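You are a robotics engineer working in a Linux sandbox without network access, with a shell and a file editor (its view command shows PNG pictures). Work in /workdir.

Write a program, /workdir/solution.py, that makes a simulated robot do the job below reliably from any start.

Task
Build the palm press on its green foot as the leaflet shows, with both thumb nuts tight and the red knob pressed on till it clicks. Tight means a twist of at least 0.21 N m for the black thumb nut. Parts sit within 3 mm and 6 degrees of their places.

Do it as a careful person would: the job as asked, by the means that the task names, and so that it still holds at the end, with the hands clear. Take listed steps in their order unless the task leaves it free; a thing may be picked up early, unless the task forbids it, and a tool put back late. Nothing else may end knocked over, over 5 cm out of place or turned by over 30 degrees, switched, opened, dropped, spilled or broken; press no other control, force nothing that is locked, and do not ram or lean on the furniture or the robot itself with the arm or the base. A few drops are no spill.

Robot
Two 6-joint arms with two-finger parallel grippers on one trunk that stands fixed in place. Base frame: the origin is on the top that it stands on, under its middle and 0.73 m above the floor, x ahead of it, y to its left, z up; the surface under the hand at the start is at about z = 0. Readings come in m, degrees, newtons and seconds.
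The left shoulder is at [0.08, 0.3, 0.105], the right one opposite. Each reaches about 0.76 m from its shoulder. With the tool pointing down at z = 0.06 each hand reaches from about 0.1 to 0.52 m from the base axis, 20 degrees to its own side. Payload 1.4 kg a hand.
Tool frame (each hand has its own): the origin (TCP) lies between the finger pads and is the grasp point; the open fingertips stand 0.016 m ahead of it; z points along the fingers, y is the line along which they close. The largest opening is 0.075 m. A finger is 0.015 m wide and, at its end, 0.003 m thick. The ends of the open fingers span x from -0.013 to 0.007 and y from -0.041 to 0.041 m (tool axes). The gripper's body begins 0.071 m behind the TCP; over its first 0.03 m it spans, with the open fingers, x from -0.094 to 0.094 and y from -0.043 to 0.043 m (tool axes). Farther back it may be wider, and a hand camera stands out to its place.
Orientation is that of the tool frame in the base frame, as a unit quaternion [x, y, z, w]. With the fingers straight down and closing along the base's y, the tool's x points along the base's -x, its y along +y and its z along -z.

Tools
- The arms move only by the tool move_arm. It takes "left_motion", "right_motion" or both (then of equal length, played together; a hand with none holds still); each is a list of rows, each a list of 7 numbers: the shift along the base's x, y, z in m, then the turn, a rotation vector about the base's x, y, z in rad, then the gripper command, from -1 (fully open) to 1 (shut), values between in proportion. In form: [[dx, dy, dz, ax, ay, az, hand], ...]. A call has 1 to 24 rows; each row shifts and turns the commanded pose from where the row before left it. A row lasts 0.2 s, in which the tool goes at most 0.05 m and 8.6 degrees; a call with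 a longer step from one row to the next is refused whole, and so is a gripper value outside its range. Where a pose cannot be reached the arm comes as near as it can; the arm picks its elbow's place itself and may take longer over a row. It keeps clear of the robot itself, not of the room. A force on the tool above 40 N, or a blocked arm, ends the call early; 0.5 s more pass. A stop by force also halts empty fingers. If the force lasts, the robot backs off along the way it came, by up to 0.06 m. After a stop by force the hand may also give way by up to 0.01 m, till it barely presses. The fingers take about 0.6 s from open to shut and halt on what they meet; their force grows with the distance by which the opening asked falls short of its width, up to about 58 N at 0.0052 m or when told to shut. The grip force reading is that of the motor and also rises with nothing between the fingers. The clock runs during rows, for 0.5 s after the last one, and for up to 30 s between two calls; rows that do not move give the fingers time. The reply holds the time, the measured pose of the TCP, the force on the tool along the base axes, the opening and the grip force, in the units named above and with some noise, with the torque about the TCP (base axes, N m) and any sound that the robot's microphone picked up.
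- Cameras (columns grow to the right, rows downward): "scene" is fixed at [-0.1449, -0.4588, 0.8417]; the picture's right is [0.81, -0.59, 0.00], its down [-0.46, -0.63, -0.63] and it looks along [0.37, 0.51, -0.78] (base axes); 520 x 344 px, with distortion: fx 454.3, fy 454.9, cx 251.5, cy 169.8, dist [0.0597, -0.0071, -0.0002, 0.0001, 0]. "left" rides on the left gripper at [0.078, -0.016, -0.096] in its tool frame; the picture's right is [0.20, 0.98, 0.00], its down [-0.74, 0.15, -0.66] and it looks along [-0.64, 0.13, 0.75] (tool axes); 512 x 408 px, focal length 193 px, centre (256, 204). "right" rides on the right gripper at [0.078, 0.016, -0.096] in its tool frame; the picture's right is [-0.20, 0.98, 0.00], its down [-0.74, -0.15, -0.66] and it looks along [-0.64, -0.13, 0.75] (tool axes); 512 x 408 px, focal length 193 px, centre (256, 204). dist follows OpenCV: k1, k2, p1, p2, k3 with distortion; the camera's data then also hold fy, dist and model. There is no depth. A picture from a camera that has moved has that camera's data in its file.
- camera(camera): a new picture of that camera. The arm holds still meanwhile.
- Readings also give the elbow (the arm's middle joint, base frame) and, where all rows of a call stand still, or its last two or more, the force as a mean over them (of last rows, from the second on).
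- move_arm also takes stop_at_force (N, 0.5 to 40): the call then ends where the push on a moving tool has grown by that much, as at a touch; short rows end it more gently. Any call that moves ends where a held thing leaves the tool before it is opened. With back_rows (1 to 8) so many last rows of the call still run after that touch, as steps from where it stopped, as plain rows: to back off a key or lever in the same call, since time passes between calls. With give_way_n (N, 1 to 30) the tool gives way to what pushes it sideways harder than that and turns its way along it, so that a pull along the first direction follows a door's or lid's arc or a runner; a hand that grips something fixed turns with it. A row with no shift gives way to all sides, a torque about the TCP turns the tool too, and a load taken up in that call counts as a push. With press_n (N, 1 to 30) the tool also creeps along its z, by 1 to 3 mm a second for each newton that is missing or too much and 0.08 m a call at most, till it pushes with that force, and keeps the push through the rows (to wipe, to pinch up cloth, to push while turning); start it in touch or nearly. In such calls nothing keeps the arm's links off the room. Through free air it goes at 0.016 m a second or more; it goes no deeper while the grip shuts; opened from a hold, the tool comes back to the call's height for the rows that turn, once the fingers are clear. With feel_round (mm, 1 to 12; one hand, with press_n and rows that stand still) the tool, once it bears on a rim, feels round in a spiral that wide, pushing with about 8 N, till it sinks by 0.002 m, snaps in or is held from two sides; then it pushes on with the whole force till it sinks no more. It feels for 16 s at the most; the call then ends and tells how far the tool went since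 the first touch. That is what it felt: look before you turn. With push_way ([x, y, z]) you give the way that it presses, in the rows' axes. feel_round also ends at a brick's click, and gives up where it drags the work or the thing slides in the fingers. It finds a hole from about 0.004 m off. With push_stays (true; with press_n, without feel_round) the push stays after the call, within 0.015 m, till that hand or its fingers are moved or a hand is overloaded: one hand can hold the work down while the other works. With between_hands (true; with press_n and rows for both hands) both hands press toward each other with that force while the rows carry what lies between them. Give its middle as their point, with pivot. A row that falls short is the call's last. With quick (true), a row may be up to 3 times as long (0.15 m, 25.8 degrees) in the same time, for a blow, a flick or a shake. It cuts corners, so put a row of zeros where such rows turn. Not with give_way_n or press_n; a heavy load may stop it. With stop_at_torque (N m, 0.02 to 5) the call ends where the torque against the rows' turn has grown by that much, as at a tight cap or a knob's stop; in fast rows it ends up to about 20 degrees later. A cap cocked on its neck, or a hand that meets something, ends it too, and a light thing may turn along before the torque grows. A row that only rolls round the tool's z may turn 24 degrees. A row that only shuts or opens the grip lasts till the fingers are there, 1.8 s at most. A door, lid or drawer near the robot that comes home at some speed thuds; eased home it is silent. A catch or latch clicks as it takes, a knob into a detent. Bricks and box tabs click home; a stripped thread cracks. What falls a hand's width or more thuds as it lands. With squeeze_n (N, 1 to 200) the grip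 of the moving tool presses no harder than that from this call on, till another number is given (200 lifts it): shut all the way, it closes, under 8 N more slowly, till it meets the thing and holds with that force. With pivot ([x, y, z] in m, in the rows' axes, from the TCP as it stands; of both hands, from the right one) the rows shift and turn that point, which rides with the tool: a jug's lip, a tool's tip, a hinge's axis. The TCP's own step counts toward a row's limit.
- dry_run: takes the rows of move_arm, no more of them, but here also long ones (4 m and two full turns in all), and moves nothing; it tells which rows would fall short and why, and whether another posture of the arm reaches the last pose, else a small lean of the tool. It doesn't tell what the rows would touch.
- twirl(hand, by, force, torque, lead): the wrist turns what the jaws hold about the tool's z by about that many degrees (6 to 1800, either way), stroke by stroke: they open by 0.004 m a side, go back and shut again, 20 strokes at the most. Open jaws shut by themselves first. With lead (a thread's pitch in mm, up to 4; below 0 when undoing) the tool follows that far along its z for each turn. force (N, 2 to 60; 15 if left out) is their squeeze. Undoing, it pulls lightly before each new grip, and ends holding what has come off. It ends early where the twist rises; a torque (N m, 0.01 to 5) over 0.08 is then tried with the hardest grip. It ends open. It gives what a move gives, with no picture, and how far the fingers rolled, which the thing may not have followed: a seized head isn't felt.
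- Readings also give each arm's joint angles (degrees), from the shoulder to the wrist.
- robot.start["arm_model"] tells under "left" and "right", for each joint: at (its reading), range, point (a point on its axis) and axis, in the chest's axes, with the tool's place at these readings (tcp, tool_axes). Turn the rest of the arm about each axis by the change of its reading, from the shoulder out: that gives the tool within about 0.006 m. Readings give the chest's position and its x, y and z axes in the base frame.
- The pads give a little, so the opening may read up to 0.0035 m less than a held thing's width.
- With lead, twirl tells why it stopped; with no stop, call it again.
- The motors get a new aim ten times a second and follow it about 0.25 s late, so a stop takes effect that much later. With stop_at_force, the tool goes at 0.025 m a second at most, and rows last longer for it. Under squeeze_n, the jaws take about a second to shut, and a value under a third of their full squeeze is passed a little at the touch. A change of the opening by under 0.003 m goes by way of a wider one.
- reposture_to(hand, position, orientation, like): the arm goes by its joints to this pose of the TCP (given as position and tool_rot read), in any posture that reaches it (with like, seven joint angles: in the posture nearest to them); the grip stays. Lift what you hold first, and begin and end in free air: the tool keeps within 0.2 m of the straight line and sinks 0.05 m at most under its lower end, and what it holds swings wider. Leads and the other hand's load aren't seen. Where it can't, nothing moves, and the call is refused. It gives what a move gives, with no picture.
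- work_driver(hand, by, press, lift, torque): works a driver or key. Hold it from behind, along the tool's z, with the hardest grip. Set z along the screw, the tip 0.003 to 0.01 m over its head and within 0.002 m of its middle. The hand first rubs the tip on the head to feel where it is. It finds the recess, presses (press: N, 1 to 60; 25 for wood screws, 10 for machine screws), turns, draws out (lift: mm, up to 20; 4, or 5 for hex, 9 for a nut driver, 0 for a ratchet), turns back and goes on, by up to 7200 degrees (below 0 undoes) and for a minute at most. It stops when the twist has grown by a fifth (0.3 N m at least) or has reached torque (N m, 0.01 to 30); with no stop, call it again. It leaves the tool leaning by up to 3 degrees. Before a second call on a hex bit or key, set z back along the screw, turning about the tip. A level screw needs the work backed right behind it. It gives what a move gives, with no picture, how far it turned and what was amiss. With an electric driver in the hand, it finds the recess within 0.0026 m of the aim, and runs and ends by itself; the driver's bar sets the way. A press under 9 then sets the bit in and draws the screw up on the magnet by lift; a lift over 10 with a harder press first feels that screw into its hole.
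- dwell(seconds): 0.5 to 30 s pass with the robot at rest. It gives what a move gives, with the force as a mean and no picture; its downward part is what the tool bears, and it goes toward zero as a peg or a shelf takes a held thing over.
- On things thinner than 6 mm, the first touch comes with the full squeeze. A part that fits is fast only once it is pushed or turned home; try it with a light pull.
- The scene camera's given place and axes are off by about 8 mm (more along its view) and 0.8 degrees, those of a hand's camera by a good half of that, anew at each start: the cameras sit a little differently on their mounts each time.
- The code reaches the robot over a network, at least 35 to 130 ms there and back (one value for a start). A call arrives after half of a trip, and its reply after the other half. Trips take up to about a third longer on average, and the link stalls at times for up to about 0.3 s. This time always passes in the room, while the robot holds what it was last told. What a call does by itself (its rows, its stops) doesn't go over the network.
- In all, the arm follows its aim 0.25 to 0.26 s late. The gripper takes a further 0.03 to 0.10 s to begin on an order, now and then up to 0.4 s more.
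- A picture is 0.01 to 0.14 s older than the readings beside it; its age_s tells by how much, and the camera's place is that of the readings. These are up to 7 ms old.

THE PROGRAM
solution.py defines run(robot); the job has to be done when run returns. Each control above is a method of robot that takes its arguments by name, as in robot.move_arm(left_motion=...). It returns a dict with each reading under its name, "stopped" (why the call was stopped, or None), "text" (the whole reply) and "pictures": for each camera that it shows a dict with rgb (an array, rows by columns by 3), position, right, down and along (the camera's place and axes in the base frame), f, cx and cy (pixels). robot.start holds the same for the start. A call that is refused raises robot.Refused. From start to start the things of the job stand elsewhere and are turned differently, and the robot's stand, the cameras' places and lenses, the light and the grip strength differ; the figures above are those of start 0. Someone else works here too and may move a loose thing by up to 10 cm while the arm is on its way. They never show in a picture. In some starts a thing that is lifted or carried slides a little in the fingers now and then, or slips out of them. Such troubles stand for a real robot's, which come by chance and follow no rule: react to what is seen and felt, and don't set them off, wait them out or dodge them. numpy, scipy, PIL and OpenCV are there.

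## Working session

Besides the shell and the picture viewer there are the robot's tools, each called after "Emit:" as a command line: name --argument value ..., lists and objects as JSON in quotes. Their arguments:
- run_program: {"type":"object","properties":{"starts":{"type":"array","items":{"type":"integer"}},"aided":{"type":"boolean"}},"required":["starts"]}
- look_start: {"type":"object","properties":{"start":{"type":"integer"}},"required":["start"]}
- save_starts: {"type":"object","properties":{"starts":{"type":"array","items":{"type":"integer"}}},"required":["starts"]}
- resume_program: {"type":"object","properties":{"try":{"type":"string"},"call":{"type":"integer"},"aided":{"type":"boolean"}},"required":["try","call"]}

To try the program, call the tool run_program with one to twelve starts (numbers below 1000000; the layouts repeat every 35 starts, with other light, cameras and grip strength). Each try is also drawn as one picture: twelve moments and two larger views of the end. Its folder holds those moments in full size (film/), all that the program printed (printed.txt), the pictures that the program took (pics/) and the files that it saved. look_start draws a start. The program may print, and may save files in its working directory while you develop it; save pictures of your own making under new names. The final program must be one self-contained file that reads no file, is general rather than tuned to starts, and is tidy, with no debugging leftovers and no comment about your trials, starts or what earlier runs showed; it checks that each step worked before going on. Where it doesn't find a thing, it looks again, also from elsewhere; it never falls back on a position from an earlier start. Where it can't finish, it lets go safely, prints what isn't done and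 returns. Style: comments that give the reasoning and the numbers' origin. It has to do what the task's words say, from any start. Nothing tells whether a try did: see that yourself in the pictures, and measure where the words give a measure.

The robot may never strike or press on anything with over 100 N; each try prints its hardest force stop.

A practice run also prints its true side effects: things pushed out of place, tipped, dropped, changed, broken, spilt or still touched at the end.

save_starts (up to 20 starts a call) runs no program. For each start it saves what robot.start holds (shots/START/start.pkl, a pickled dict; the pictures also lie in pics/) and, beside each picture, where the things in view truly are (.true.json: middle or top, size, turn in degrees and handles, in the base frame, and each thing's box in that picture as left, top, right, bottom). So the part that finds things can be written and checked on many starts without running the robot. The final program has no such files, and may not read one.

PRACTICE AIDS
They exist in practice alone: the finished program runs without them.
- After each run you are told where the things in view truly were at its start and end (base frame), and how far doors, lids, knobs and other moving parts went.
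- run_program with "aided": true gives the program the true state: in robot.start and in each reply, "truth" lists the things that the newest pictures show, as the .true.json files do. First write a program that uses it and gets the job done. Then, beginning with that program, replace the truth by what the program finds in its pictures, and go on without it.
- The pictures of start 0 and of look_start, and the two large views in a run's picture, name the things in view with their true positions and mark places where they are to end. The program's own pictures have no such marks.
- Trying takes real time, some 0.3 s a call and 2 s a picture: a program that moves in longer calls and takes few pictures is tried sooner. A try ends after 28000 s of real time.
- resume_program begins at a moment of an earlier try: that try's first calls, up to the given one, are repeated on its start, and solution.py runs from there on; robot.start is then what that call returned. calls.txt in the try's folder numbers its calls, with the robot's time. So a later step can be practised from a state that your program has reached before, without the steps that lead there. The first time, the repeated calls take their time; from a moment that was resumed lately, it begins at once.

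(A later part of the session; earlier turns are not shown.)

```bash
cd /workdir && cat src/d_vision.py src/f_search.py
```

```text
# ---------------------------------------------------------------- pictures

def camera_pose(picture):
    axes = np.column_stack([picture["right"], picture["down"], picture["along"]])
    return pose(picture["position"], Rotation.from_matrix(axes).as_matrix())


def sample(image, pixels, smoothing=cv2.INTER_LINEAR):
    """An image's values at a 2-d array of pixel positions; zero outside it."""
    return cv2.remap(image, pixels.astype(np.float32), None, smoothing)


def ramp(values, zero_at, one_at):
    return np.clip((values - zero_at) / (one_at - zero_at), 0, 1)


class View:
    """A picture from a hand's camera, with the camera's pose in the room."""

    def __init__(self, arm, picture):
        self.arm, self.posture, self.opening = arm, arm.posture(), arm.opening
        self.rgb = np.asarray(picture["rgb"])
        self.focus = picture["f"]
        self.centre = np.array([picture["cx"], picture["cy"]]) - 0.5  # counts pixel middles
        self.foot_fit = None
        self.follow_calibration()

    def follow_calibration(self):
        """Take the pose from the arm's calibration and blank out the hand itself."""
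        mount = self.arm.mount(self.arm.errors)
        self.frame = self.arm.tool_at(self.posture, self.arm.errors) @ mount
        hand = self.outline_mask(hand_pieces(self.opening), mount)
        self.clear = 1 - cv2.dilate(hand, np.ones((7, 7), np.uint8))
        self.clear[:3] = self.clear[-3:] = self.clear[:, :3] = self.clear[:, -3:] = 0

    @property
    def eye(self):
        return self.frame[:3, 3]

    def project(self, points, camera=None):
        """Pixel positions; what lies behind the camera lands far outside the picture."""
        seen = carry(inverse(self.frame if camera is None else camera), points)
        depth = seen[..., 2:]
        pixels = self.centre + self.focus * seen[..., :2] / np.maximum(depth, 0.01)
        return np.where(depth > 0.01, pixels, -1e4)

    def shows(self, points):
        columns, rows = np.clip(np.rint(self.project(points)).astype(int), 0,
                                np.array(self.clear.shape[::-1]) - 1).T
        return self.clear[rows, columns] > 0

    def outline_mask(self, pieces, camera=None):
        """The pixels covered by some convex pieces, each given by its points."""
        mask = np.zeros(self.rgb.shape[:2], np.uint8)
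        for points in pieces:
            pixels = self.project(points.reshape(-1, 3), camera)
            pixels = pixels[pixels[:, 0] > -1e4]
            if len(pixels):
                cv2.fillConvexPoly(mask, cv2.convexHull(np.rint(pixels).astype(np.int32)), 1)
        return mask

    def smooth(self, blur=0.6):
        return cv2.GaussianBlur(self.rgb.astype(np.float32), (0, 0), blur)

    def tones(self):
        """Brightness, redness and blueness against the bench top, as logarithms.

        Ratios to the bench cancel the camera's colour cast; the last two also ignore shadows.
        """
        red, green, blue = cv2.split(np.log((self.smooth(0.8) + 4) / (self.arm.bench_colour + 4)))
        return green, red - green, blue - green

    def colour(self, name):
        """How much each pixel has the named colour, from 0 to 1."""
        return COLOURS[name](*self.tones()).astype(np.float32)


# Each ramp runs from a tone that the bench or a shadow may have to one that the part has.
COLOURS = {
    "green": lambda light, red, blue: ramp(red, -0.2, -0.36),
    "brass": lambda light, red, blue: ramp(blue, -0.4, -0.8),
    "red": lambda light, red, blue: ramp(red, 0.45, 0.8),
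    "black": lambda light, red, blue: (ramp(light, -0.3, -0.6) * ramp(blue, -0.05, 0.05)
                                       * ramp(abs(red), 0.3, 0.15)),
    "steel": lambda light, red, blue: (ramp(light, -0.8, -0.5) * ramp(blue, 0.01, 0.06)
                                       * ramp(abs(red), 0.3, 0.15)),
    "wood": lambda light, red, blue: ramp(red, 0.05, 0.12) * ramp(blue, -0.05, -0.12),
    "paper": lambda light, red, blue: ramp(light, -0.5, -0.2) * ramp(blue, 0.05, 0.11),
}


def normals_of(view, camera, points, tangents):
    """Pixel positions of edge points and the unit normals of their edges in the picture."""
    pixels = view.project(points, camera)
    along = view.project(points + 0.1 * MM * tangents, camera) - pixels
    return pixels, along[..., ::-1] * (1, -1) / (norm(along)[..., None] + 1e-12)


def find_edges(image, pixels, normals, reach, wire):
    """Offset along each normal to the clearest colour step, or thin line, and its size."""
    offsets = np.arange(-reach - 2.5, reach + 2.51, 0.5)
    across = pixels[:, None] + offsets[:, None] * normals[:, None]
    along = normals[:, None, ::-1] * (1, -1)
    profile = np.atleast_3d(sum(sample(image, across + k * along, cv2.INTER_CUBIC)
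                                for k in (-1, 0, 1)) / 3)
    if wire:
        steps = norm(profile[:, 4:-4] - (profile[:, 8:] + profile[:, :-8]) / 2)
    else:
        steps = norm(profile[:, 5:-3] - profile[:, 3:-5])
    before, here, after, offsets = steps[:, :-2], steps[:, 1:-1], steps[:, 2:], offsets[5:-5]
    peaks = here * ((here >= before) & (here > after))
    best = np.argmax(peaks * np.exp(-(offsets / reach) ** 2), axis=1)
    at = np.arange(len(pixels)), best
    bend = np.minimum(before[at] - 2 * here[at] + after[at], -1e-6)
    return offsets[best] + np.clip(0.25 * (before[at] - after[at]) / bend, -0.5, 0.5), peaks[at]


def unhidden_edges(view, thing, others=()):
    """The thing's edge points and tangents that no piece of the kit hides in this view."""
    points, tangents = thing.edges(view.eye)
    seen = ~np.any([other.hides(points, view.eye) for other in (thing, *others)], axis=0)
    return points[seen], tangents[seen]


def visible_edges(view, thing, others=()):
    """Those of them that also lie in the picture, and not behind the hand."""
    points, tangents = unhidden_edges(view, thing, others)
    shown = view.shows(points)
    return points[shown], tangents[shown]


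def edge_equations(view, image, camera, points, tangents, reach, wire=False):
    """Normal equations for the camera step that lays the points onto the picture's edges.

    Also returns each point's weight: near 1 on a clear edge that is already met, else near 0.
    """
    if len(points) == 0:
        return np.zeros((6, 6)), np.zeros(6), np.zeros(0)
    pixels, normals = normals_of(view, camera, points, tangents)
    offsets, sizes = find_edges(image, pixels, normals, reach, wire)
    # Grain makes steps of up to about 3 grey levels.
    support = sizes ** 2 / (sizes ** 2 + 6 ** 2) / (1 + (offsets / (0.3 * reach)) ** 2) ** 2
    # Edges under 2.5 pixels apart blur into one another.
    apart = pixels[:, None] - pixels
    ahead = abs(np.einsum("ijk,ik->ij", apart, normals))
    beside = abs(np.einsum("ijk,ik->ij", apart, normals[:, ::-1] * (1, -1)))
    crowded = ((ahead > 0.6) & (ahead < 2.5) & (beside < 1.5)).any(1)
    # Neighbouring points err together, so each counts as good to 0.3 of the reach only.
    weights = support * np.where(crowded, 0.1, 1) / (0.3 * reach) ** 2
    seen = carry(inverse(camera), points)
    slopes = np.c_[normals, -(normals * seen[:, :2]).sum(1) / seen[:, 2]]
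    slopes *= view.focus / seen[:, 2:]
    slopes = np.c_[-slopes, np.cross(slopes, seen)]
    return slopes.T @ (slopes * weights[:, None]), slopes.T @ (weights * offsets), support


def fit_camera(view, image, edges, start, spreads, reaches):
    """Move a camera from its start pose, held there by the spreads, till the edges match.

    Returns the pose, the information that the picture alone gives, and the points' weights.
    """
    camera, hold = start, np.diag(1 / np.square(spreads))
    for reach in reaches:
        information, pull, support = edge_equations(view, image, camera, *edges, reach)
        camera = camera @ step(np.linalg.solve(information + hold,
                                               pull + hold @ step_between(camera, start)))
    return camera, information, support


def refine(thing, views, spreads, others, about):
    """Move a thing till its edges match; the spreads hold it back, about a frame in the room."""
    start, images = thing.frame, [view.smooth() for view in views]
    hold = step_outside(inverse(about) @ start)
    hold = hold.T @ np.diag(1 / np.square(spreads)) @ hold
    for reach in (3, 2, 2, 2):
        total, pulls = hold.copy(), hold @ step_between(thing.frame, start)
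        for view, image in zip(views, images):
            information, pull, _ = edge_equations(view, image, view.frame,
                                                  *visible_edges(view, thing, others), reach, thing.wire)
            # A step of the thing acts like the opposite step of the camera.
            like = -step_outside(inverse(view.frame) @ thing.frame)
            total, pulls = total + like.T @ information @ like, pulls + like.T @ pull
        thing.frame = thing.frame @ step(np.linalg.solve(total, pulls))


def edge_field(rgb, wire):
    """Each pixel's edge direction as a doubled angle, scaled by how it stands out nearby."""
    slopes = np.atleast_3d(cv2.GaussianBlur(rgb.astype(np.float32), (0, 0), 0.8))
    if wire:  # a thin line shows in the slope of the slope
        slopes = np.dstack(np.gradient(slopes, axis=(0, 1)))
    down, right = np.gradient(slopes, axis=(0, 1))
    strength = (down ** 2 + right ** 2).sum(2)
    # Grain leaves slopes of about 1.5 grey levels a pixel.
    usual = (strength + cv2.GaussianBlur(strength, (0, 0), 2.5)) + 1.5 ** 2
    return np.dstack([(right ** 2 - down ** 2).sum(2), 2 * (right * down).sum(2)]) / usual[..., None]


def edge_scores(thing, views, frames, others):
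    """For each of some nearby poses, the share of a thing's edges that the views bear out."""
    moves = np.array(frames) @ inverse(thing.frame)
    axes, shifts = moves[:, :3, :3].transpose(0, 2, 1), moves[:, None, :3, 3]
    scores, count = np.zeros(len(moves)), 10  # so that a handful of points can't score high
    for view in views:
        points, tangents = unhidden_edges(view, thing, others)
        if view.shows(points).any():
            pixels, normals = normals_of(view, view.frame, points @ axes + shifts, tangents @ axes)
            left, top = corner = np.maximum(pixels.min((0, 1)) - 8, 0).astype(int)
            right, bottom = (pixels.max((0, 1)) + 8).astype(int)
            crop = np.s_[top:bottom, left:right]
            field = np.dstack([edge_field(view.rgb[crop], thing.wire), view.clear[crop]])
            (cos, sin, shown), (x, y) = sample(field, pixels - corner).T, normals.T
            scores += (shown * (cos * (x * x - y * y) + sin * 2 * x * y)).sum(0)
            count += shown.sum(0)
    return scores / count


def colour_share(thing, views):
    """How much of a thing's outline is filled with its own colour."""
    masks = [view.outline_mask(thing.pieces()) * view.clear for view in views]
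    filled = sum((mask * view.colour(LOOKS[thing.kind][0])).sum() for mask, view in zip(masks, views))
    return filled / (np.sum(masks) + 1)


def spread_out(frame, about, *choices):
    """A pose moved in all the ways that lists of shifts and turns about a frame combine to."""
    sixes = np.array(list(itertools.product(*choices)), float)
    moves = np.tile(np.eye(4), (len(sixes), 1, 1))
    moves[:, :3, 3], moves[:, :3, :3] = sixes[:, :3], Rotation.from_rotvec(sixes[:, 3:]).as_matrix()
    return about @ moves @ inverse(about) @ frame


def locate(thing, views, frames, spreads, others=(), about=None):
    """The best of some poses for a thing, refined, and the share of its edges that are met.

    A pose some millimetres from the expected one has to be better by a sixth to win. Edges
    count only together with the right colour, as an empty seat has much the same ones.
    """
    moved = Thing(thing.kind, thing.frame)
    ends = np.c_[thing.hull[::20], np.ones(len(thing.hull[::20]))].T
    off = np.square((frames - thing.frame) @ ends).sum(1).mean(1)
    liking, best = 6 + np.exp(-off / (4 * MM) ** 2), -np.inf
    for angle in DEG * np.arange(0, 360, 45 if thing.wire else 360):  # where the wire begins
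        scores = liking * edge_scores(thing, views, spun(frames, angle), others)
        if scores.max() > best:
            best, moved.frame = scores.max(), spun(frames[scores.argmax()], angle)
    refine(moved, views, spreads, others, pose(moved.middle) if about is None else about)
    back = thing.wire * np.arctan2(*(inverse(moved.frame) @ thing.frame)[1::-1, 0])
    met = edge_scores(moved, views, [moved.frame], others)[0]
    return spun(moved.frame, back), met * ramp(colour_share(moved, views), 0.05, 0.25)


def both_ways(most, pitch):
    count = int(most / pitch)
    return pitch * np.arange(-count, count + 1)


def locate_resting(thing, views, within, others=()):
    """Locate a thing that keeps its height and tilt; it may have shifted and turned a little."""
    shifts = both_ways(within, 1.3 * MM)
    turns = [0] if thing.looks_round else both_ways(within, 2 * MM) / thing.reach
    frames = spread_out(thing.frame, pose(thing.middle), shifts, shifts, [0], [0], [0], turns)
    return locate(thing, views, frames, [3 * MM, 3 * MM, 0.3 * MM, 0.1 * DEG, 0.1 * DEG, 10 * DEG],
                  others)


def locate_held(part, view, tool, others):
    """Locate a part in the fingers. They centre it along y, but it may slide down, and the
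    bridge's weight may also swing it.
    """
    pads = tool @ pose(PAD)
    level = pads @ pose(axes=turn([0, np.arctan2(-tool[2, 0], -tool[2, 2]), 0]))
    swings = both_ways((15 if part.kind == "bridge" else 2.5) * DEG, 2 * MM / part.reach)
    frames = spread_out(part.frame, level, both_ways(4 * MM, 1.2 * MM), [0],
                        MM * np.arange(-3, 34, 1.5), [0], swings, [0])
    spreads = [1.5 * MM, 0.3 * MM, 1.5 * MM, 0.3 * DEG, 1.5 * DEG, 0.3 * DEG]
    return locate(part, [view], frames, spreads, others, pads)


def best_shift(evidence, mask, reach):
    """The shift in pixels that lays a mask over the most evidence, which is signed."""
    padded = np.pad(evidence.astype(np.float32), reach)
    scores = cv2.matchTemplate(padded, mask.astype(np.float32), cv2.TM_CCORR)
    return np.array(cv2.minMaxLoc(scores)[3]) - reach


class Plan:
    """A top-down grid over the bench; rows run along x, columns along y."""

    def __init__(self, least, most, cell):
        self.least, self.cell = np.array(least), cell
        self.places = np.stack(np.meshgrid(*(np.arange(a, b, cell) for a, b in zip(least, most)),
                                           indexing="ij"), -1)

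    def pixels(self, view, height):
        return view.project(np.dstack([self.places, np.full(self.places.shape[:2], height)]))

    def offsets(self, reach):
        """The x and y of the cells of a square kernel."""
        count = int(np.ceil(reach / self.cell))
        return self.cell * np.mgrid[-count:count + 1, -count:count + 1]


def mean_under(image, kernel):
    kernel = kernel.astype(np.float32)
    return cv2.filter2D(image.astype(np.float32), -1, kernel / kernel.sum(),
                        borderType=cv2.BORDER_CONSTANT)


# ---------------------------------------------------------------- finding things

def mosaics(views, plan, heights, in_the_way=()):
    """The views' tones laid onto level planes and averaged, steep and near views first.

    Only what truly lies in a plane comes out sharp in it. Tall pieces in the way are left out.
    """
    sums = np.zeros((len(heights), *plan.places.shape[:2], 4), np.float32)
    for view in views:
        rows, columns = np.indices(view.clear.shape)
        rays = np.dstack([columns - view.centre[0], rows - view.centre[1], view.focus + 0 * rows])
        steep = np.maximum(-rays @ view.frame[2, :3] / norm(rays), 0)
        clear = view.clear > view.outline_mask(in_the_way)
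        weight = (clear * steep ** 4 / view.eye[2] ** 2).astype(np.float32)
        weighted = cv2.merge([tone * weight for tone in view.tones()] + [weight])
        lens = np.array([[view.focus, 0, view.centre[0]], [0, view.focus, view.centre[1]], UP])
        for total, height in zip(sums, heights):
            cells = [[0, plan.cell, plan.least[0]], [plan.cell, 0, plan.least[1]], height * UP, UP]
            total += cv2.warpPerspective(weighted, lens @ inverse(view.frame)[:3] @ cells,
                                         total.shape[1::-1],
                                         flags=cv2.INTER_LINEAR | cv2.WARP_INVERSE_MAP)
    return np.moveaxis(sums[..., :3] / (sums[..., 3:] + 1e-3), -1, 1)


def footprint(thing, cell):
    """A thing near the origin as it is seen from high above: white on black, rows along x."""
    half = int(norm(carry(thing.frame, thing.hull)[:, :2]).max() / cell) + 4
    image = np.zeros((2 * half + 1,) * 2, np.uint8)
    for points in thing.pieces():
        sixteenths = np.rint(16 * (points[:, 1::-1] / cell + half)).astype(np.int32)
        cv2.fillConvexPoly(image, cv2.convexHull(sixteenths), 255, shift=4)
    if thing.kind in ("sleeve", "nut") and thing.looks_round:  # the bore is their clearest mark
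        image[np.hypot(*(np.indices(image.shape) - half)) * cell < thing.solids[-1].radius] = 0
    return image


def sightings(thing, tones, plan, free):
    """The likeliest poses, by outline and colour, of a thing that is given resting at the origin."""
    field = edge_field(np.dstack(tones) * (70, 140, 210), False)  # hues vary less than brightness
    colour = COLOURS[LOOKS[thing.kind][0]](*tones)
    headings, scores = DEG * np.arange(0, 360, 360 if thing.looks_round else 6), []
    for heading in headings:
        inside = footprint(Thing(thing.kind, spun(pose(), heading) @ thing.frame), plan.cell)
        outline = edge_field(inside[..., None], False)
        along = sum(cv2.filter2D(field[..., i], -1, outline[..., i]) for i in (0, 1))
        scores.append(along / norm(outline).sum() * mean_under(colour, inside) * free)
    scores = np.array(scores)
    for _ in range(10):
        heading, *cell = np.unravel_index(scores.argmax(), scores.shape)
        place = plan.places[tuple(cell)]
        yield scores.max(), spun(pose([*place, 0]), headings[heading]) @ thing.frame
        scores[(np.cos(headings - headings[heading]) > 0.9)[:, None, None]
               & (norm(plan.places - place) < 15 * MM)] = 0


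def leaflet_fronts(shares, plan):
    """For each column of the plan, the x at which the bench gives way to a leaflet."""
    paper = mean_under(shares, np.ones((3, 3))) > 0.5
    paper[plan.places[..., 0] < 0.35] = False  # nearer, what is pale is robot or kit
    paper[-1] = True
    # The median passes over steel parts, which are as pale as paper but narrow.
    fronts = plan.places[paper.argmax(0), 0, 0]
    fronts = median_filter(fronts, int(0.15 / plan.cell), mode="nearest")
    return minimum_filter1d(fronts, int(0.03 / plan.cell))


def best_views(thing, views, others):
    """The five nearest views that show most of a thing."""
    def shows_most(view):
        return len(visible_edges(view, thing, others)[0]) > len(unhidden_edges(view, thing)[0]) / 2

    return sorted(filter(shows_most, views), key=lambda view: norm(view.eye - thing.place))[:5]


class Bench:
    """The foot, the parts, and all else that the hands have to keep clear of."""

    def __init__(self, views, foot):
        self.foot = foot
        self.parts = [Thing(kind) for kind in (*LOOKS, "sleeve", "nut")]
        self.fixed = [Thing("robot", pose())]
        self.plan = plan = Plan((-0.06, -0.9), (0.66, 0.7), 2 * MM)
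        paper, wood = (COLOURS[name](*mosaics(views, plan, [0])[0]) for name in ("paper", "wood"))
        self.fronts = leaflet_fronts(paper, plan)
        walled = paper[abs(plan.places[:, 0, 0] - 0.25) < 0.1].mean(0) > 0.4
        self.wall = plan.places[0, walled & (plan.places[0, :, 1] < -0.42), 1].max(initial=-0.9)
        # Wooden holders: their holes are closed, then all that is as narrow as a part is dropped.
        wood = (wood > 0.5).astype(np.uint8)
        for change, size in ((cv2.MORPH_CLOSE, 22 * MM), (cv2.MORPH_OPEN, 45 * MM)):
            wood = cv2.morphologyEx(wood, change, np.ones((int(size / plan.cell) | 1,) * 2))
        self.to_holders = plan.cell * np.minimum(cv2.distanceTransform(1 - wood, cv2.DIST_L2, 5), 1000)

    def things(self, *but):
        return [thing for thing in (self.foot, *self.parts)
                if thing.frame is not None and thing not in but]

    def loose(self):
        return [part for part in self.parts if part.frame is not None and not part.fitted]

    def missing(self):
        return [part for part in self.parts if part.frame is None]

    def distance(self, points, *but):
        """How far points are from everything but the named things; beyond 5 cm only roughly."""
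        cells = np.rint((points[:, :2] - self.plan.least) / self.plan.cell).astype(int)
        rows, columns = np.clip(cells, 0, np.array(self.plan.places.shape[:2]) - 1).T
        x, y, z = points.T
        gaps = [0.89 * (self.fronts[columns] - x) + 0.45 * z,  # a leaflet leans back by 27 degrees
                y - self.wall - 55 * MM,  # the joints' motors stand out sideways
                np.hypot(self.to_holders[rows, columns], np.maximum(z - 38 * MM, 0)),
                2 * z,  # the bench's height is known best, so half the gap to it will do
                *(thing.distance(points) for thing in self.fixed)]
        gaps = np.min(gaps, axis=0)
        for thing in self.things(*but):
            near = norm(points - thing.place) < thing.reach + 0.05
            if near.any():
                gaps[near] = np.minimum(gaps[near], thing.distance(points[near]))
        return gaps

    def free_cells(self, plan, height, *but):
        points = np.insert(plan.places.reshape(-1, 2), 2, height, axis=1)
        return (self.distance(points, *but) > 3 * MM).reshape(plan.places.shape[:2]).astype(np.uint8)

    def stopovers(self, part, arms, tilts):
        """Poses for a part on the most open spots that are handy for the arms."""
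        plan = Plan((-0.05, -0.7), (0.6, 0.7), 5 * MM)
        low, high = (plan.cell * cv2.distanceTransform(self.free_cells(plan, height, part),
                                                       cv2.DIST_L2, 5) for height in (0.005, 0.07))
        scores = np.minimum(low, 0.06) + np.minimum(high, 0.12)  # the hand is wider at the top
        scores[low < norm(part.hull[:, :2]).max() + 12 * MM] = -np.inf
        x, y = plan.places[..., 0], plan.places[..., 1] - self.foot.place[1]
        scores[(x < 0.1) | (y > 0.22) | (y < -0.32)] = -np.inf  # keep to the kit's own area
        # An arm is freest from 0.22 to 0.38 m off its base.
        strains = [np.maximum(abs(norm(plan.places - arm.base[:2]) - 0.3) - 0.08, 0) for arm in arms]
        frames = []
        for strain in strains + [np.mean(strains, axis=0)]:
            handy = scores - 0.4 * strain
            if np.isfinite(handy.max()):
                spot = plan.places.reshape(-1, 2)[handy.argmax()]
                scores[norm(plan.places - spot) < 0.04] = -np.inf
                headings = DEG * np.arange(0, 360, 15)
                if tilts[0] > 45:  # laid in line with an arm, it can be tipped up by the wrist
                    way = min((spot - arm.base[:2] for arm in arms), key=norm)
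                    headings = np.arctan2(*way[::-1]) + DEG * np.array([0, 15, -15, 180, 165, 195])
                frames += [part.resting([*spot, 0], turn(heading * UP) @ turn([0, tilt * DEG, 0]))
                           for heading in headings for tilt in {*tilts, *np.negative(tilts)}]
        return frames

    def likely_places(self, views, fallen):
        """Sightings of the missing kinds. They stand on the bench, or have fallen and may then
        lie in any way, also on the foot.
        """
        plan = Plan((-0.03, self.foot.place[1] - 0.5), (0.6, self.foot.place[1] + 0.4), 2 * MM)
        floors = {0: self.free_cells(plan, 5 * MM)}
        if fallen:
            floors[18 * MM] = self.free_cells(plan, 27 * MM) & (
                self.free_cells(plan, 5 * MM, self.foot) > floors[0])
        guesses, heights = [], []
        for kind, floor in itertools.product(sorted({part.kind for part in self.missing()}), floors):
            for tilt in LOOKS[kind][1] if fallen else [0]:
                thing = Thing(kind)
                thing.frame = thing.resting(floor * UP, turn([tilt * DEG, 0, 0]))
                guesses.append((thing, floors[floor]))
                heights.append(floor + LOOKS[kind][1][tilt] * MM)
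        tall = [points for thing in self.things() for points in thing.pieces()
                if points[:, 2].max() > 0.05]
        return [(score, Thing(guess.kind, frame))
                for (guess, free), tones in zip(guesses, mosaics(views, plan, heights, tall))
                for score, frame in sightings(guess, tones, plan, free) if score > 0.1]

    def find_missing(self, views, fallen):
        """Give each missing part the best pose that the views bear out, or else a hint."""
        hinted = [(0.4, Thing(part.kind, frame)) for part in self.missing() for frame in part.hints]
        known, checked = self.things(), []
        for score, thing in hinted + self.likely_places(views, fallen):
            thing.frame, met = locate_resting(thing, best_views(thing, views, known), 7 * MM, known)
            checked.append((score * met, met, thing))
        for score, met, thing in sorted(checked, key=lambda each: -each[0]):
            part = next((part for part in self.missing() if part.kind == thing.kind), None)
            if part and all(norm((other.middle - thing.middle)[:2]) > 18 * MM
                            for other in self.loose()):
                note('sighted', part.kind, thing.middle, thing.frame[2, 2], met, score / (met + 1e-9)) if met > thing.least_met and score > 0.062 or not part.hints else None  #DBG
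                # Outline, colour and edges together give chance likenesses 0.055 at most.
                if met > thing.least_met and score > 0.062:
                    part.frame = thing.frame
                part.hints = part.hints or [thing.frame]
```

```bash
cd /workdir && cat src/g_motion.py src/h_grasp.py
```

```text
# ---------------------------------------------------------------- moving about

def reachable_near(arm, tool):
    """Joints for a pose. Where the wrist or the reach run out, the tool swings outward: about
    the TCP or, close to the base, where the hand would meet the upper arm, about the wrist.
    """
    across = np.cross(tool[:3, 3] - arm.base, UP)
    pivot = carry(tool, -WRIST_TO_TCP * ramp(norm(across), 0.24, 0.16))
    for swing in DEG * np.arange(0, 60, 2):
        joints = arm.joints_for(pose(pivot, turn(across / norm(across) * swing))
                                @ pose(-pivot) @ tool)
        if joints[3] <= HIGHEST[3] and joints[2] >= 28 * DEG:
            break
    return np.clip(joints, LOWEST, HIGHEST)


def straight(arm, start, end, spacing=0.02, swing=7 * DEG):
    """Joint angles along a straight line between two poses."""
    change = step_between(start, end)
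    count = int(max(norm(change[:3]) / spacing, norm(change[3:]) / swing)) + 1
    return [reachable_near(arm, blend(start, end, (i + 1) / count)) for i in range(count)]


def sweep(arm, start, end):
    """Poses that lead from one to another round the arm's base, about a row apart.

    The hand turns about the vertical, so that what it carries stays upright, and it turns
    the way round that the roll joint allows.
    """
    offsets = np.array([tool[:3, 3] - arm.base for tool in (start, end)])
    polar = np.c_[norm(offsets[:, :2]), np.arctan2(offsets[:, 1], offsets[:, 0]), offsets[:, 2]]
    by_joints = (reachable_near(arm, end) - reachable_near(arm, start))[[0, 5]].sum()
    spin = np.arctan2(end[1, 1], end[0, 1]) - np.arctan2(start[1, 1], start[0, 1])
    spin += 2 * np.pi * np.round((by_joints - spin) / (2 * np.pi))
    rest = turn_of(start[:3, :3].T @ turn(-spin * UP) @ end[:3, :3])
    count = int(max(norm(offsets[1] - offsets[0]) / 0.03, np.hypot(spin, norm(rest)) / (7 * DEG)))
    shares = np.linspace(0, 1, count + 2)[1:]
    return [pose(arm.base + (out * np.cos(bearing), out * np.sin(bearing), up),
                 turn(share * spin * UP) @ start[:3, :3] @ turn(share * rest))
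            for share, (out, bearing, up) in zip(shares, np.linspace(*polar, count + 2)[1:])]


def route(arm, stops, height, least_height=None):
    """Joint angles that lead up, along some stops at a height, and down to the last of them.

    Given the least height for any pose, the route rises and sinks once, and no more than it must.
    """
    tops = [raised(tool, max(0, height - tool[2, 3])) for tool in stops]
    tools = tops[:1] + [tool for pair in zip(tops, tops[1:]) for tool in sweep(arm, *pair)]
    if least_height:
        needs = maximum_filter1d([least_height(tool) for tool in tools], 3)
        needs = np.minimum(np.maximum.accumulate(needs), np.maximum.accumulate(needs[::-1])[::-1])
        tools = [raised(tool, need - tool[2, 3]) for tool, need in zip(tools, needs)]
    tools = [stops[0], *tools, stops[-1]]
    return [joints for pair in zip(tools, tools[1:]) if not np.allclose(*pair)
            for joints in straight(arm, *pair, 0.02 if arm.held else 0.04, 7.5 * DEG)]


def point_slopes(arm, point):
    """How a point of the tool frame shifts with each joint's turn."""
    tool, points, ways = chain(arm.base, arm.joints + arm.errors[0])
    return np.cross(ways, carry(tool, point) - points).T


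def drive(arm, path, rest=0, learn=False, push=0.0):
    """Take the joints along a path, each aim lying ahead by what its friction holds back.

    Two rows of rest let the lag die away. In free air, what is then still missing can be
    learnt for the next move. A push adds the strain that presses the pads down that hard.
    """
    passed = turned_at = arm.joints
    sides, aims = np.zeros(6), []
    strain = -push * point_slopes(arm, PAD)[2] / STIFFNESS
    for joints in path + path[-1:] * rest:
        moving = abs(joints - passed) > 0.04 * DEG
        new_sides = np.where(moving, np.sign(joints - passed), sides)
        turned_at = np.where(new_sides != sides, passed, turned_at)
        passed, sides = np.where(moving, joints, passed), new_sides
        aims.append(joints + arm.lead(joints, sides) + strain)
    arm.target = path[-1]
    arm.send(arm.rows_through(aims))
    if learn:  # joints move in jerks of about 0.3 degrees, so shorter moves tell nothing
        missing = np.clip(arm.target - arm.joints, -0.5 * DEG, 0.5 * DEG)
        missing *= abs(passed - turned_at) > 0.35 * DEG
        arm.trims += 0.3 * missing * [sides > 0, sides < 0]


def glide(arm, tool, speed=0.05, **options):
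    """Go straight to a pose, at a speed in m/s."""
    drive(arm, straight(arm, arm.tool_for(arm.joints), tool, 0.2 * speed, 3 * DEG), **options)


def home_in(arm, point, place, within):
    """Nudge a point of the tool frame to a place; its height counts least.

    Each joint that moves adds its own jerk, so as few as possible do: the wrist's two light
    ones (with a level hand, the elbow for its pitch), and the shoulder only for the height.
    """
    weights = np.array([1, 1, 0.3])
    for count in range(12):
        miss = place - carry(arm.tool, point)
        if norm(miss * weights) < within + 0.06 * MM * count:
            note('homed', count, miss / MM)  #DBG
            return
        if count > 2 and norm(miss) > 6 * MM:
            break
        slopes, change = point_slopes(arm, point), np.zeros(6)
        used = [1, 3 if abs(slopes[2, 3]) < 0.75 * norm(slopes[:, 3]) else 2, 4]
        if abs(np.linalg.solve(slopes[:, used], miss)[0] * slopes[2, 1]) < MM:
            used = used[1:]
        change[used] = np.linalg.pinv(weights[:, None] * slopes[:, used]) @ (weights * miss)
        change = np.clip(change, -2 * DEG, 2 * DEG) * (abs(change) > 0.07 * DEG)
        drive(arm, [arm.joints + change], rest=2, learn=True)
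        note('  nudge', miss / MM, change / DEG, (arm.target - arm.joints) / DEG)  #DBG
    note('not homed', miss / MM, arm.trims / DEG)  #DBG
    if norm(place - carry(arm.tool, point)) > 3.5 * MM:
        raise Failed(f"the {arm.name} hand does not get where it is sent")


def set_opening(arm, opening, rows=3, **options):
    arm.grip = float(np.clip(1 - 2 * opening / WIDEST, -1, 1))
    arm.send([arm.aim] * rows, **options)


def link_gap(bench, arm, joints, *but):
    """How near the wrist and the forearm, some 35 mm in radius, come to anything."""
    elbow, pitch, swing = carry(arm.stand(arm.errors), chain(arm.base, joints + arm.errors[0])[1][2:5])
    points = np.vstack([np.linspace(elbow, pitch, 12), np.linspace(pitch, swing, 4)])
    return bench.distance(points, *but).min() - 35 * MM


def clearance(bench, arm, joints):
    """How near the arm, its hand and its load would come to anything at these joint angles."""
    points = hand_surface(round(arm.opening, 2))
    if arm.held:
        points = np.vstack([points, carry(arm.in_hand, arm.held.hull)])
    return min(bench.distance(carry(arm.tool_for(joints), points), arm.held).min(),
               link_gap(bench, arm, joints, arm.held))


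def at_middle(arm, tool):
    """The tool's pose swung round the arm's base to the open space between mast and leaflet."""
    bearing = -30 * DEG * arm.side
    swing = bearing - np.arctan2(*(tool[:3, 3] - arm.base)[1::-1])
    place = arm.base * (1, 1, 0) + turn(bearing * UP) @ [0.23, 0, 0]
    return pose(place, turn(swing * UP) @ tool[:3, :3])


def safety(bench, arm, path):
    """The share of the wanted clearance that a path keeps: 20 mm, or less near a tight end."""
    gaps = np.array([clearance(bench, arm, joints) for joints in path])
    places = np.array([chain(arm.base, joints)[0][:2, 3] for joints in path])
    wanted = np.minimum(0.02, np.minimum(*(gaps[end] - MM + 0.2 * norm(places - places[end])
                                           for end in (0, -1))))
    return 1 - (np.maximum(wanted - gaps, 0) / np.maximum(wanted, 4 * MM)).max()


def guard_allows(arm, tool):
    """Whether the robot lets the arm come down into a pose; it is barred if not."""
    if arm.can_follow(route(arm, [arm.goal, at_middle(arm, tool), tool], 0.17)):
        return True
    arm.barred += 2 * [arm.joints_for(tool)]
    note('guard refuses', tool[:3, 3])  #DBG
    return False


def find_way(bench, arm, end):
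    """A path to a pose: direct if that is clear, else higher or by the middle.

    The empty hand goes over everything. A part is carried low, where a fall does least harm.
    """
    start = arm.goal
    if norm((end - start)[:2, 3]) < 10 * MM and norm(turn_of(inverse(start) @ end)) < 15 * DEG:
        return straight(arm, start, end, 0.01)
    load = carry(arm.in_hand, arm.held.hull) if arm.held else np.zeros((1, 3))
    hanging = max(-(load @ np.array([start[2, :3], end[2, :3]]).T).min(), 16 * MM)
    over_all = hanging + 0.025 + max(thing.top for thing in bench.things(arm.held))

    def least_height(tool):
        for height in np.arange(hanging + 0.045, over_all, 0.015):  # holders are 38 mm high
            if clearance(bench, arm, reachable_near(arm, raised(tool, height - tool[2, 3]))) > 0.021:
                return height
        return over_all

    levels = [(over_all + more, None) for more in (0, 0.05, 0.1)]
    if arm.held:
        levels.insert(0, (over_all, least_height))
    best = 0.3, None
    for level, detour in itertools.product(levels, (False, True)):
        middles = [at_middle(arm, tool) for tool in (start, end) if detour]
        path = route(arm, [start, *middles, end], *level)
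        share = safety(bench, arm, [arm.target] + path)
        if share > best[0] and arm.can_follow(path):
            best = share, path
            if share > 0.8:
                break
    note('travel', arm.name, end[:3, 3], 'safety', best[0], len(best[1] or []), levels.index(level), detour)  #DBG
    return best[1]


def travel(bench, arm, end, **options):
    way = find_way(bench, arm, end)
    if way is None:
        raise Failed(f"the {arm.name} arm has no clear way")
    drive(arm, way, **options)


# ---------------------------------------------------------------- choosing a grasp

Handling = collections.namedtuple("Handling", "width heights home entry approach")
Hold = collections.namedtuple("Hold", "in_hand width")
Grasp = collections.namedtuple("Grasp", "merit part arm hold lift put")

# For each part in mm: its width where it is gripped; heights on it for the pads, best first;
# and the heights of its underside where it belongs, where it meets its seat on the way down,
# and where it is clear of all that stands round the seat.
HANDLING = {kind: Handling(*(MM * np.array(size) for size in sizes)) for kind, sizes in {
    "die": (26, [23, 12, 4], 10, 18, 25),
    "sleeve": (22, [50, 66], 18, 123, 130),
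    "bridge": (36, [14, 18], 93, 123, 130),
    "nut": (30, [15, 18, 11, 0], 116.5, 123, 130),
    "spring": (23, [19, 29], 109, 117, 124),
    "ram": (28, [86], 57, 117, 146),
    "knob": (42, [21, 26, 17], 147, 158, 165)}.items()}
BRIDGE_HOLDS = MM * np.array([0, -25, 25, -50, 50])  # along its length
SPARE, RELEASE = 14 * MM, 8 * MM  # the opening beyond a part's width, to take it and to let go
# At about 15 degrees the pads lie under the wrist, which then bears a push best.
BEST_TILT = 15 * DEG
# Tilts at which a part may be let go on the bench, best first. Squat ones right themselves.
STOPOVER_TILTS = {"die": [[0], [15, 30], [78, 90, 102, 114]], "nut": [[0], [12, 24], [82, 93, 104]],
                  "knob": [[0], [14], [60, 75], [90, 100]], "spring": [[0], [10, 20], [90]],
                  "sleeve": [[0], [90]], "ram": [[0], [84]], "bridge": [[0]]}
STROKE_STEP = 7.5 * DEG  # what one row turns a nut by


def holding(spot, tilt):
    """A part's pose in the tool frame. The hand tilts about the line between the pads."""
    axes = hand_axes(0, tilt)
    return inverse(pose(spot - axes @ PAD, axes))


def possible_holds(part, squared):
    """Ways to hold a part, each with a liking from 0 to 1, best first."""
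    sizes, tilts = HANDLING[part.kind], DEG * np.arange(-40, 61, 10)
    spots = BRIDGE_HOLDS if part.kind == "bridge" else [0]
    if not part.upright:
        fallen = np.arccos(np.clip(part.frame[2, 2], -1, 1))
        tilts = {round((way * fallen + tilt + np.pi) % (2 * np.pi) - np.pi, 3)
                 for way in (-1, 1) for tilt in DEG * np.arange(-42, 61, 6)}
        spots = (-4 * MM, 4 * MM)  # above the axis, for the fingertips to clear the bench
    holds = [((1 - 0.12 * rank - 6 * abs(x)) * (0.3 + 0.7 * np.exp(-abs(tilt - BEST_TILT) / 3)),
              Hold(holding([x, 0, height], tilt), sizes.width))
             for rank, height in enumerate(sizes.heights) for tilt in tilts for x in spots]
    if part.kind == "bridge" and not squared:  # its round bushing can be taken from any side
        holds += [(0.6, Hold(spun(holding(28 * MM * UP, tilt * DEG), heading * DEG), 18 * MM))
                  for tilt in (0, 10, -10) for heading in range(30, 151, 20)]
    if part.kind in ("die", "nut") and not (squared or part.looks_round):
        # One that has rolled against something can still be taken by its flat faces.
        on_edge = pose(axes=np.eye(3)[[1, 2, 0]]) @ pose(-part.height / 2 * UP)
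        holds += [(0.6, Hold(holding(4 * MM * UP, tilt * DEG) @ on_edge, round(part.height, 3)))
                  for tilt in (15, 0, -15, 30)]
    return sorted(holds, key=lambda each: -each[0])


def look_alikes(part, frame):
    """The poses of a part that cannot be told from this one."""
    frames = [spun(frame, angle * DEG) for angle in range(0, 360, 10)]
    if abs(frame[2, 2]) < 0.9:  # of a lying part's turns, only those keep the fingers level
        frames = [spun(frame, np.arctan2(frame[2, 1], frame[2, 0]) + half) for half in (0, np.pi)]
        if part.kind in ("sleeve", "spring"):
            frames += [each @ pose(part.height * UP, turn([np.pi, 0, 0])) for each in frames]
    return frames[::18] if part.kind == "bridge" else frames


@functools.lru_cache(maxsize=None)
def hand_round(width, spare):
    """Points on the hand, open round a part and shut on it, and their distance from the pads."""
    shut = hand_surface(width)
    points = np.vstack([hand_surface(width + spare),
                        shut[(shut[:, 2] < -15 * MM) & (shut[:, 2] > -58 * MM)]])
    return points, norm(points - PAD)


def hand_room(bench, part, tool, width, spare):
    """The room for the hand at a part: 0 is none, 1 is ample.

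    Errors of angle count the more, the farther a point of the hand is from the pads.
    """
    hand, far = hand_round(width, spare)
    gaps = bench.distance(carry(tool, hand), part)
    return ((gaps - 0.5 * MM - 0.02 * far) / (2.5 * MM + 0.09 * far)).min()


def best_pose(bench, arm, part, frames, hold, rise, spare, least):
    """Of some poses, the best to hold a part in, and up to a height above it.

    Returns (merit, pose). A merit of 1 means ample room for hand and joints; what does not
    beat the least one is passed over.
    """
    hand, options = hand_round(hold.width, spare)[0], []
    for frame in frames:
        tool = frame @ inverse(hold.in_hand)
        if (hand @ tool[2, :3]).min() + tool[2, 3] < 0:
            continue
        low, high = arm.joints_for(tool), arm.joints_for(raised(tool, rise))
        reach = min(spare_angle(low), spare_angle(high)) / (6 * DEG) + 0.2
        ease = 1 - 0.03 * abs(low[5]) - 0.1 * abs(low[4])
        failures = sum(abs(low - joints).max() < 12 * DEG for joints in arm.barred)
        options.append((min(reach, ease) * 0.3 ** failures, frame, tool, low))
    best = 0, None
    for bound, frame, tool, low in sorted(options, key=lambda option: -option[0]):
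        if bound <= max(best[0], least):
            break
        room = hand_room(bench, part, tool, hold.width, spare)
        if room > 0:
            room = min(room, link_gap(bench, arm, low, part) / 0.02)
        merit = bound * min(1, np.tanh(1.5 * room) / 0.9)
        if merit > max(best[0], least):
            best = merit, frame
    return best


def choose_grasp(bench, arms, part, goals, rise, squared=False):
    """The grasp that best serves both to lift a part and to lower it into one of some poses."""
    best = Grasp(0, part, None, None, None, None)
    for (liking, hold), arm in itertools.product(possible_holds(part, squared), arms):
        if liking <= best.merit:
            break
        up, lift = best_pose(bench, arm, part, look_alikes(part, part.frame), hold, 0.03,
                             SPARE, best.merit / liking)
        if up:
            down, put = best_pose(bench, arm, part, goals, hold, rise, RELEASE,
                                  best.merit / liking / up)
            if down:
                best = Grasp(liking * up * down, part, arm, hold, lift, put)
    return best


def grasp_for_seat(bench, arms, part, seat):
    sizes = HANDLING[part.kind]
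    return choose_grasp(bench, arms, part, look_alikes(part, seat), sizes.approach - sizes.home,
                        squared=True)


def grasp_for_stopover(bench, arms, part):
    """A grasp to stand a part on open bench. If a fallen one can't be, it is laid there."""
    for tilts in STOPOVER_TILTS[part.kind]:
        grasp = choose_grasp(bench, arms, part, bench.stopovers(part, arms, tilts), 0.03)
        if grasp.merit or part.upright:
            break
    return grasp


def own_move(bench, arms, parts, seat):
    """The best move of one of the parts toward a seat, its worth, and whether it ends there."""
    direct = max((grasp_for_seat(bench, arms, part, seat) for part in parts),
                 key=lambda grasp: grasp.merit)
    part, frame = direct.part, direct.part.frame
    share = 0.2 if part.kind == "ram" else 0.5  # a detour is a risk, the more with the tall ram
    if direct.merit < share / 2:
        grasp = grasp_for_stopover(bench, arms, part)
        worth = share * grasp.merit
        if worth > direct.merit and part.upright:
            part.frame = grasp.put
            worth = min(worth, share * grasp_for_seat(bench, arms, part, seat).merit)
            part.frame = frame
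        if worth > direct.merit:
            return grasp, worth, False
    return direct, direct.merit, True


def next_grasp(bench, arms, parts, seat):
    """What to move next to get one of the parts onto its seat, and whether it goes right there.

    If no grasp serves well at both ends, the part or one in its way is first set down elsewhere.
    """
    best, worth, direct = own_move(bench, arms, parts, seat)
    ends = np.array([best.part.place[:2], seat[:2, 3]])
    away = {part: norm(part.place[:2] - ends).min() for part in bench.loose()}
    for other in sorted(away, key=away.get)[1:]:
        if worth > 0.15 or away[other] > 0.18:
            break
        grasp, frame = grasp_for_stopover(bench, arms, other), other.frame
        share = 0.2 if other.kind == "ram" else 0.5
        if share * grasp.merit > worth:
            other.frame = grasp.put
            then = share * min(grasp.merit, own_move(bench, arms, parts, seat)[1])
            other.frame = frame
            if then > worth:
                best, worth, direct = grasp, then, False
    if worth == 0:
        raise Hopeless(f"no hand can get at the {parts[0].kind}")
    return best, direct


def press_would_hide(bench, arms, part):
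    """Whether a part that is at hand now would be hard to get at beside the finished press."""
    def ease():
        return choose_grasp(bench, arms, part, look_alikes(part, part.frame), 0.03).merit

    bench.fixed.append(Thing("press", bench.foot.frame))
    later = ease()
    bench.fixed.pop()
    return later < 0.15 and ease() > max(3 * later, 0.08)


def choose_stroke(bench, arms, nut, sinking):
    """The arm and the tool's poses for the longest clockwise stroke about a nut's axis."""
    best, sizes = (0, None, []), HANDLING["nut"]
    for arm, tilt in itertools.product(arms, DEG * np.arange(0, 31, 5)):
        def possible(tool, arm=arm):
            joints = arm.joints_for(tool)
            return (spare_angle(joints) > 0 and link_gap(bench, arm, joints) > 0.015
                    and hand_room(bench, nut, raised(tool, -sinking), sizes.width, SPARE) > 0.25)

        bearing = np.arctan2(*(nut.place - arm.base)[1::-1])
        on_nut = inverse(holding(sizes.heights[0] * UP, tilt))
        tools = [spun(pose(nut.place), bearing - count * STROKE_STEP) @ on_nut
                 for count in range(-18, 19)]
        for good, stroke in itertools.groupby(tools, possible):
            stroke = list(stroke)
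            merit = good * len(stroke) * (1 - tilt)  # an upright hand has more pad on the nut
            if merit > best[0]:
                best = merit, arm, stroke
    return best[1:]
```

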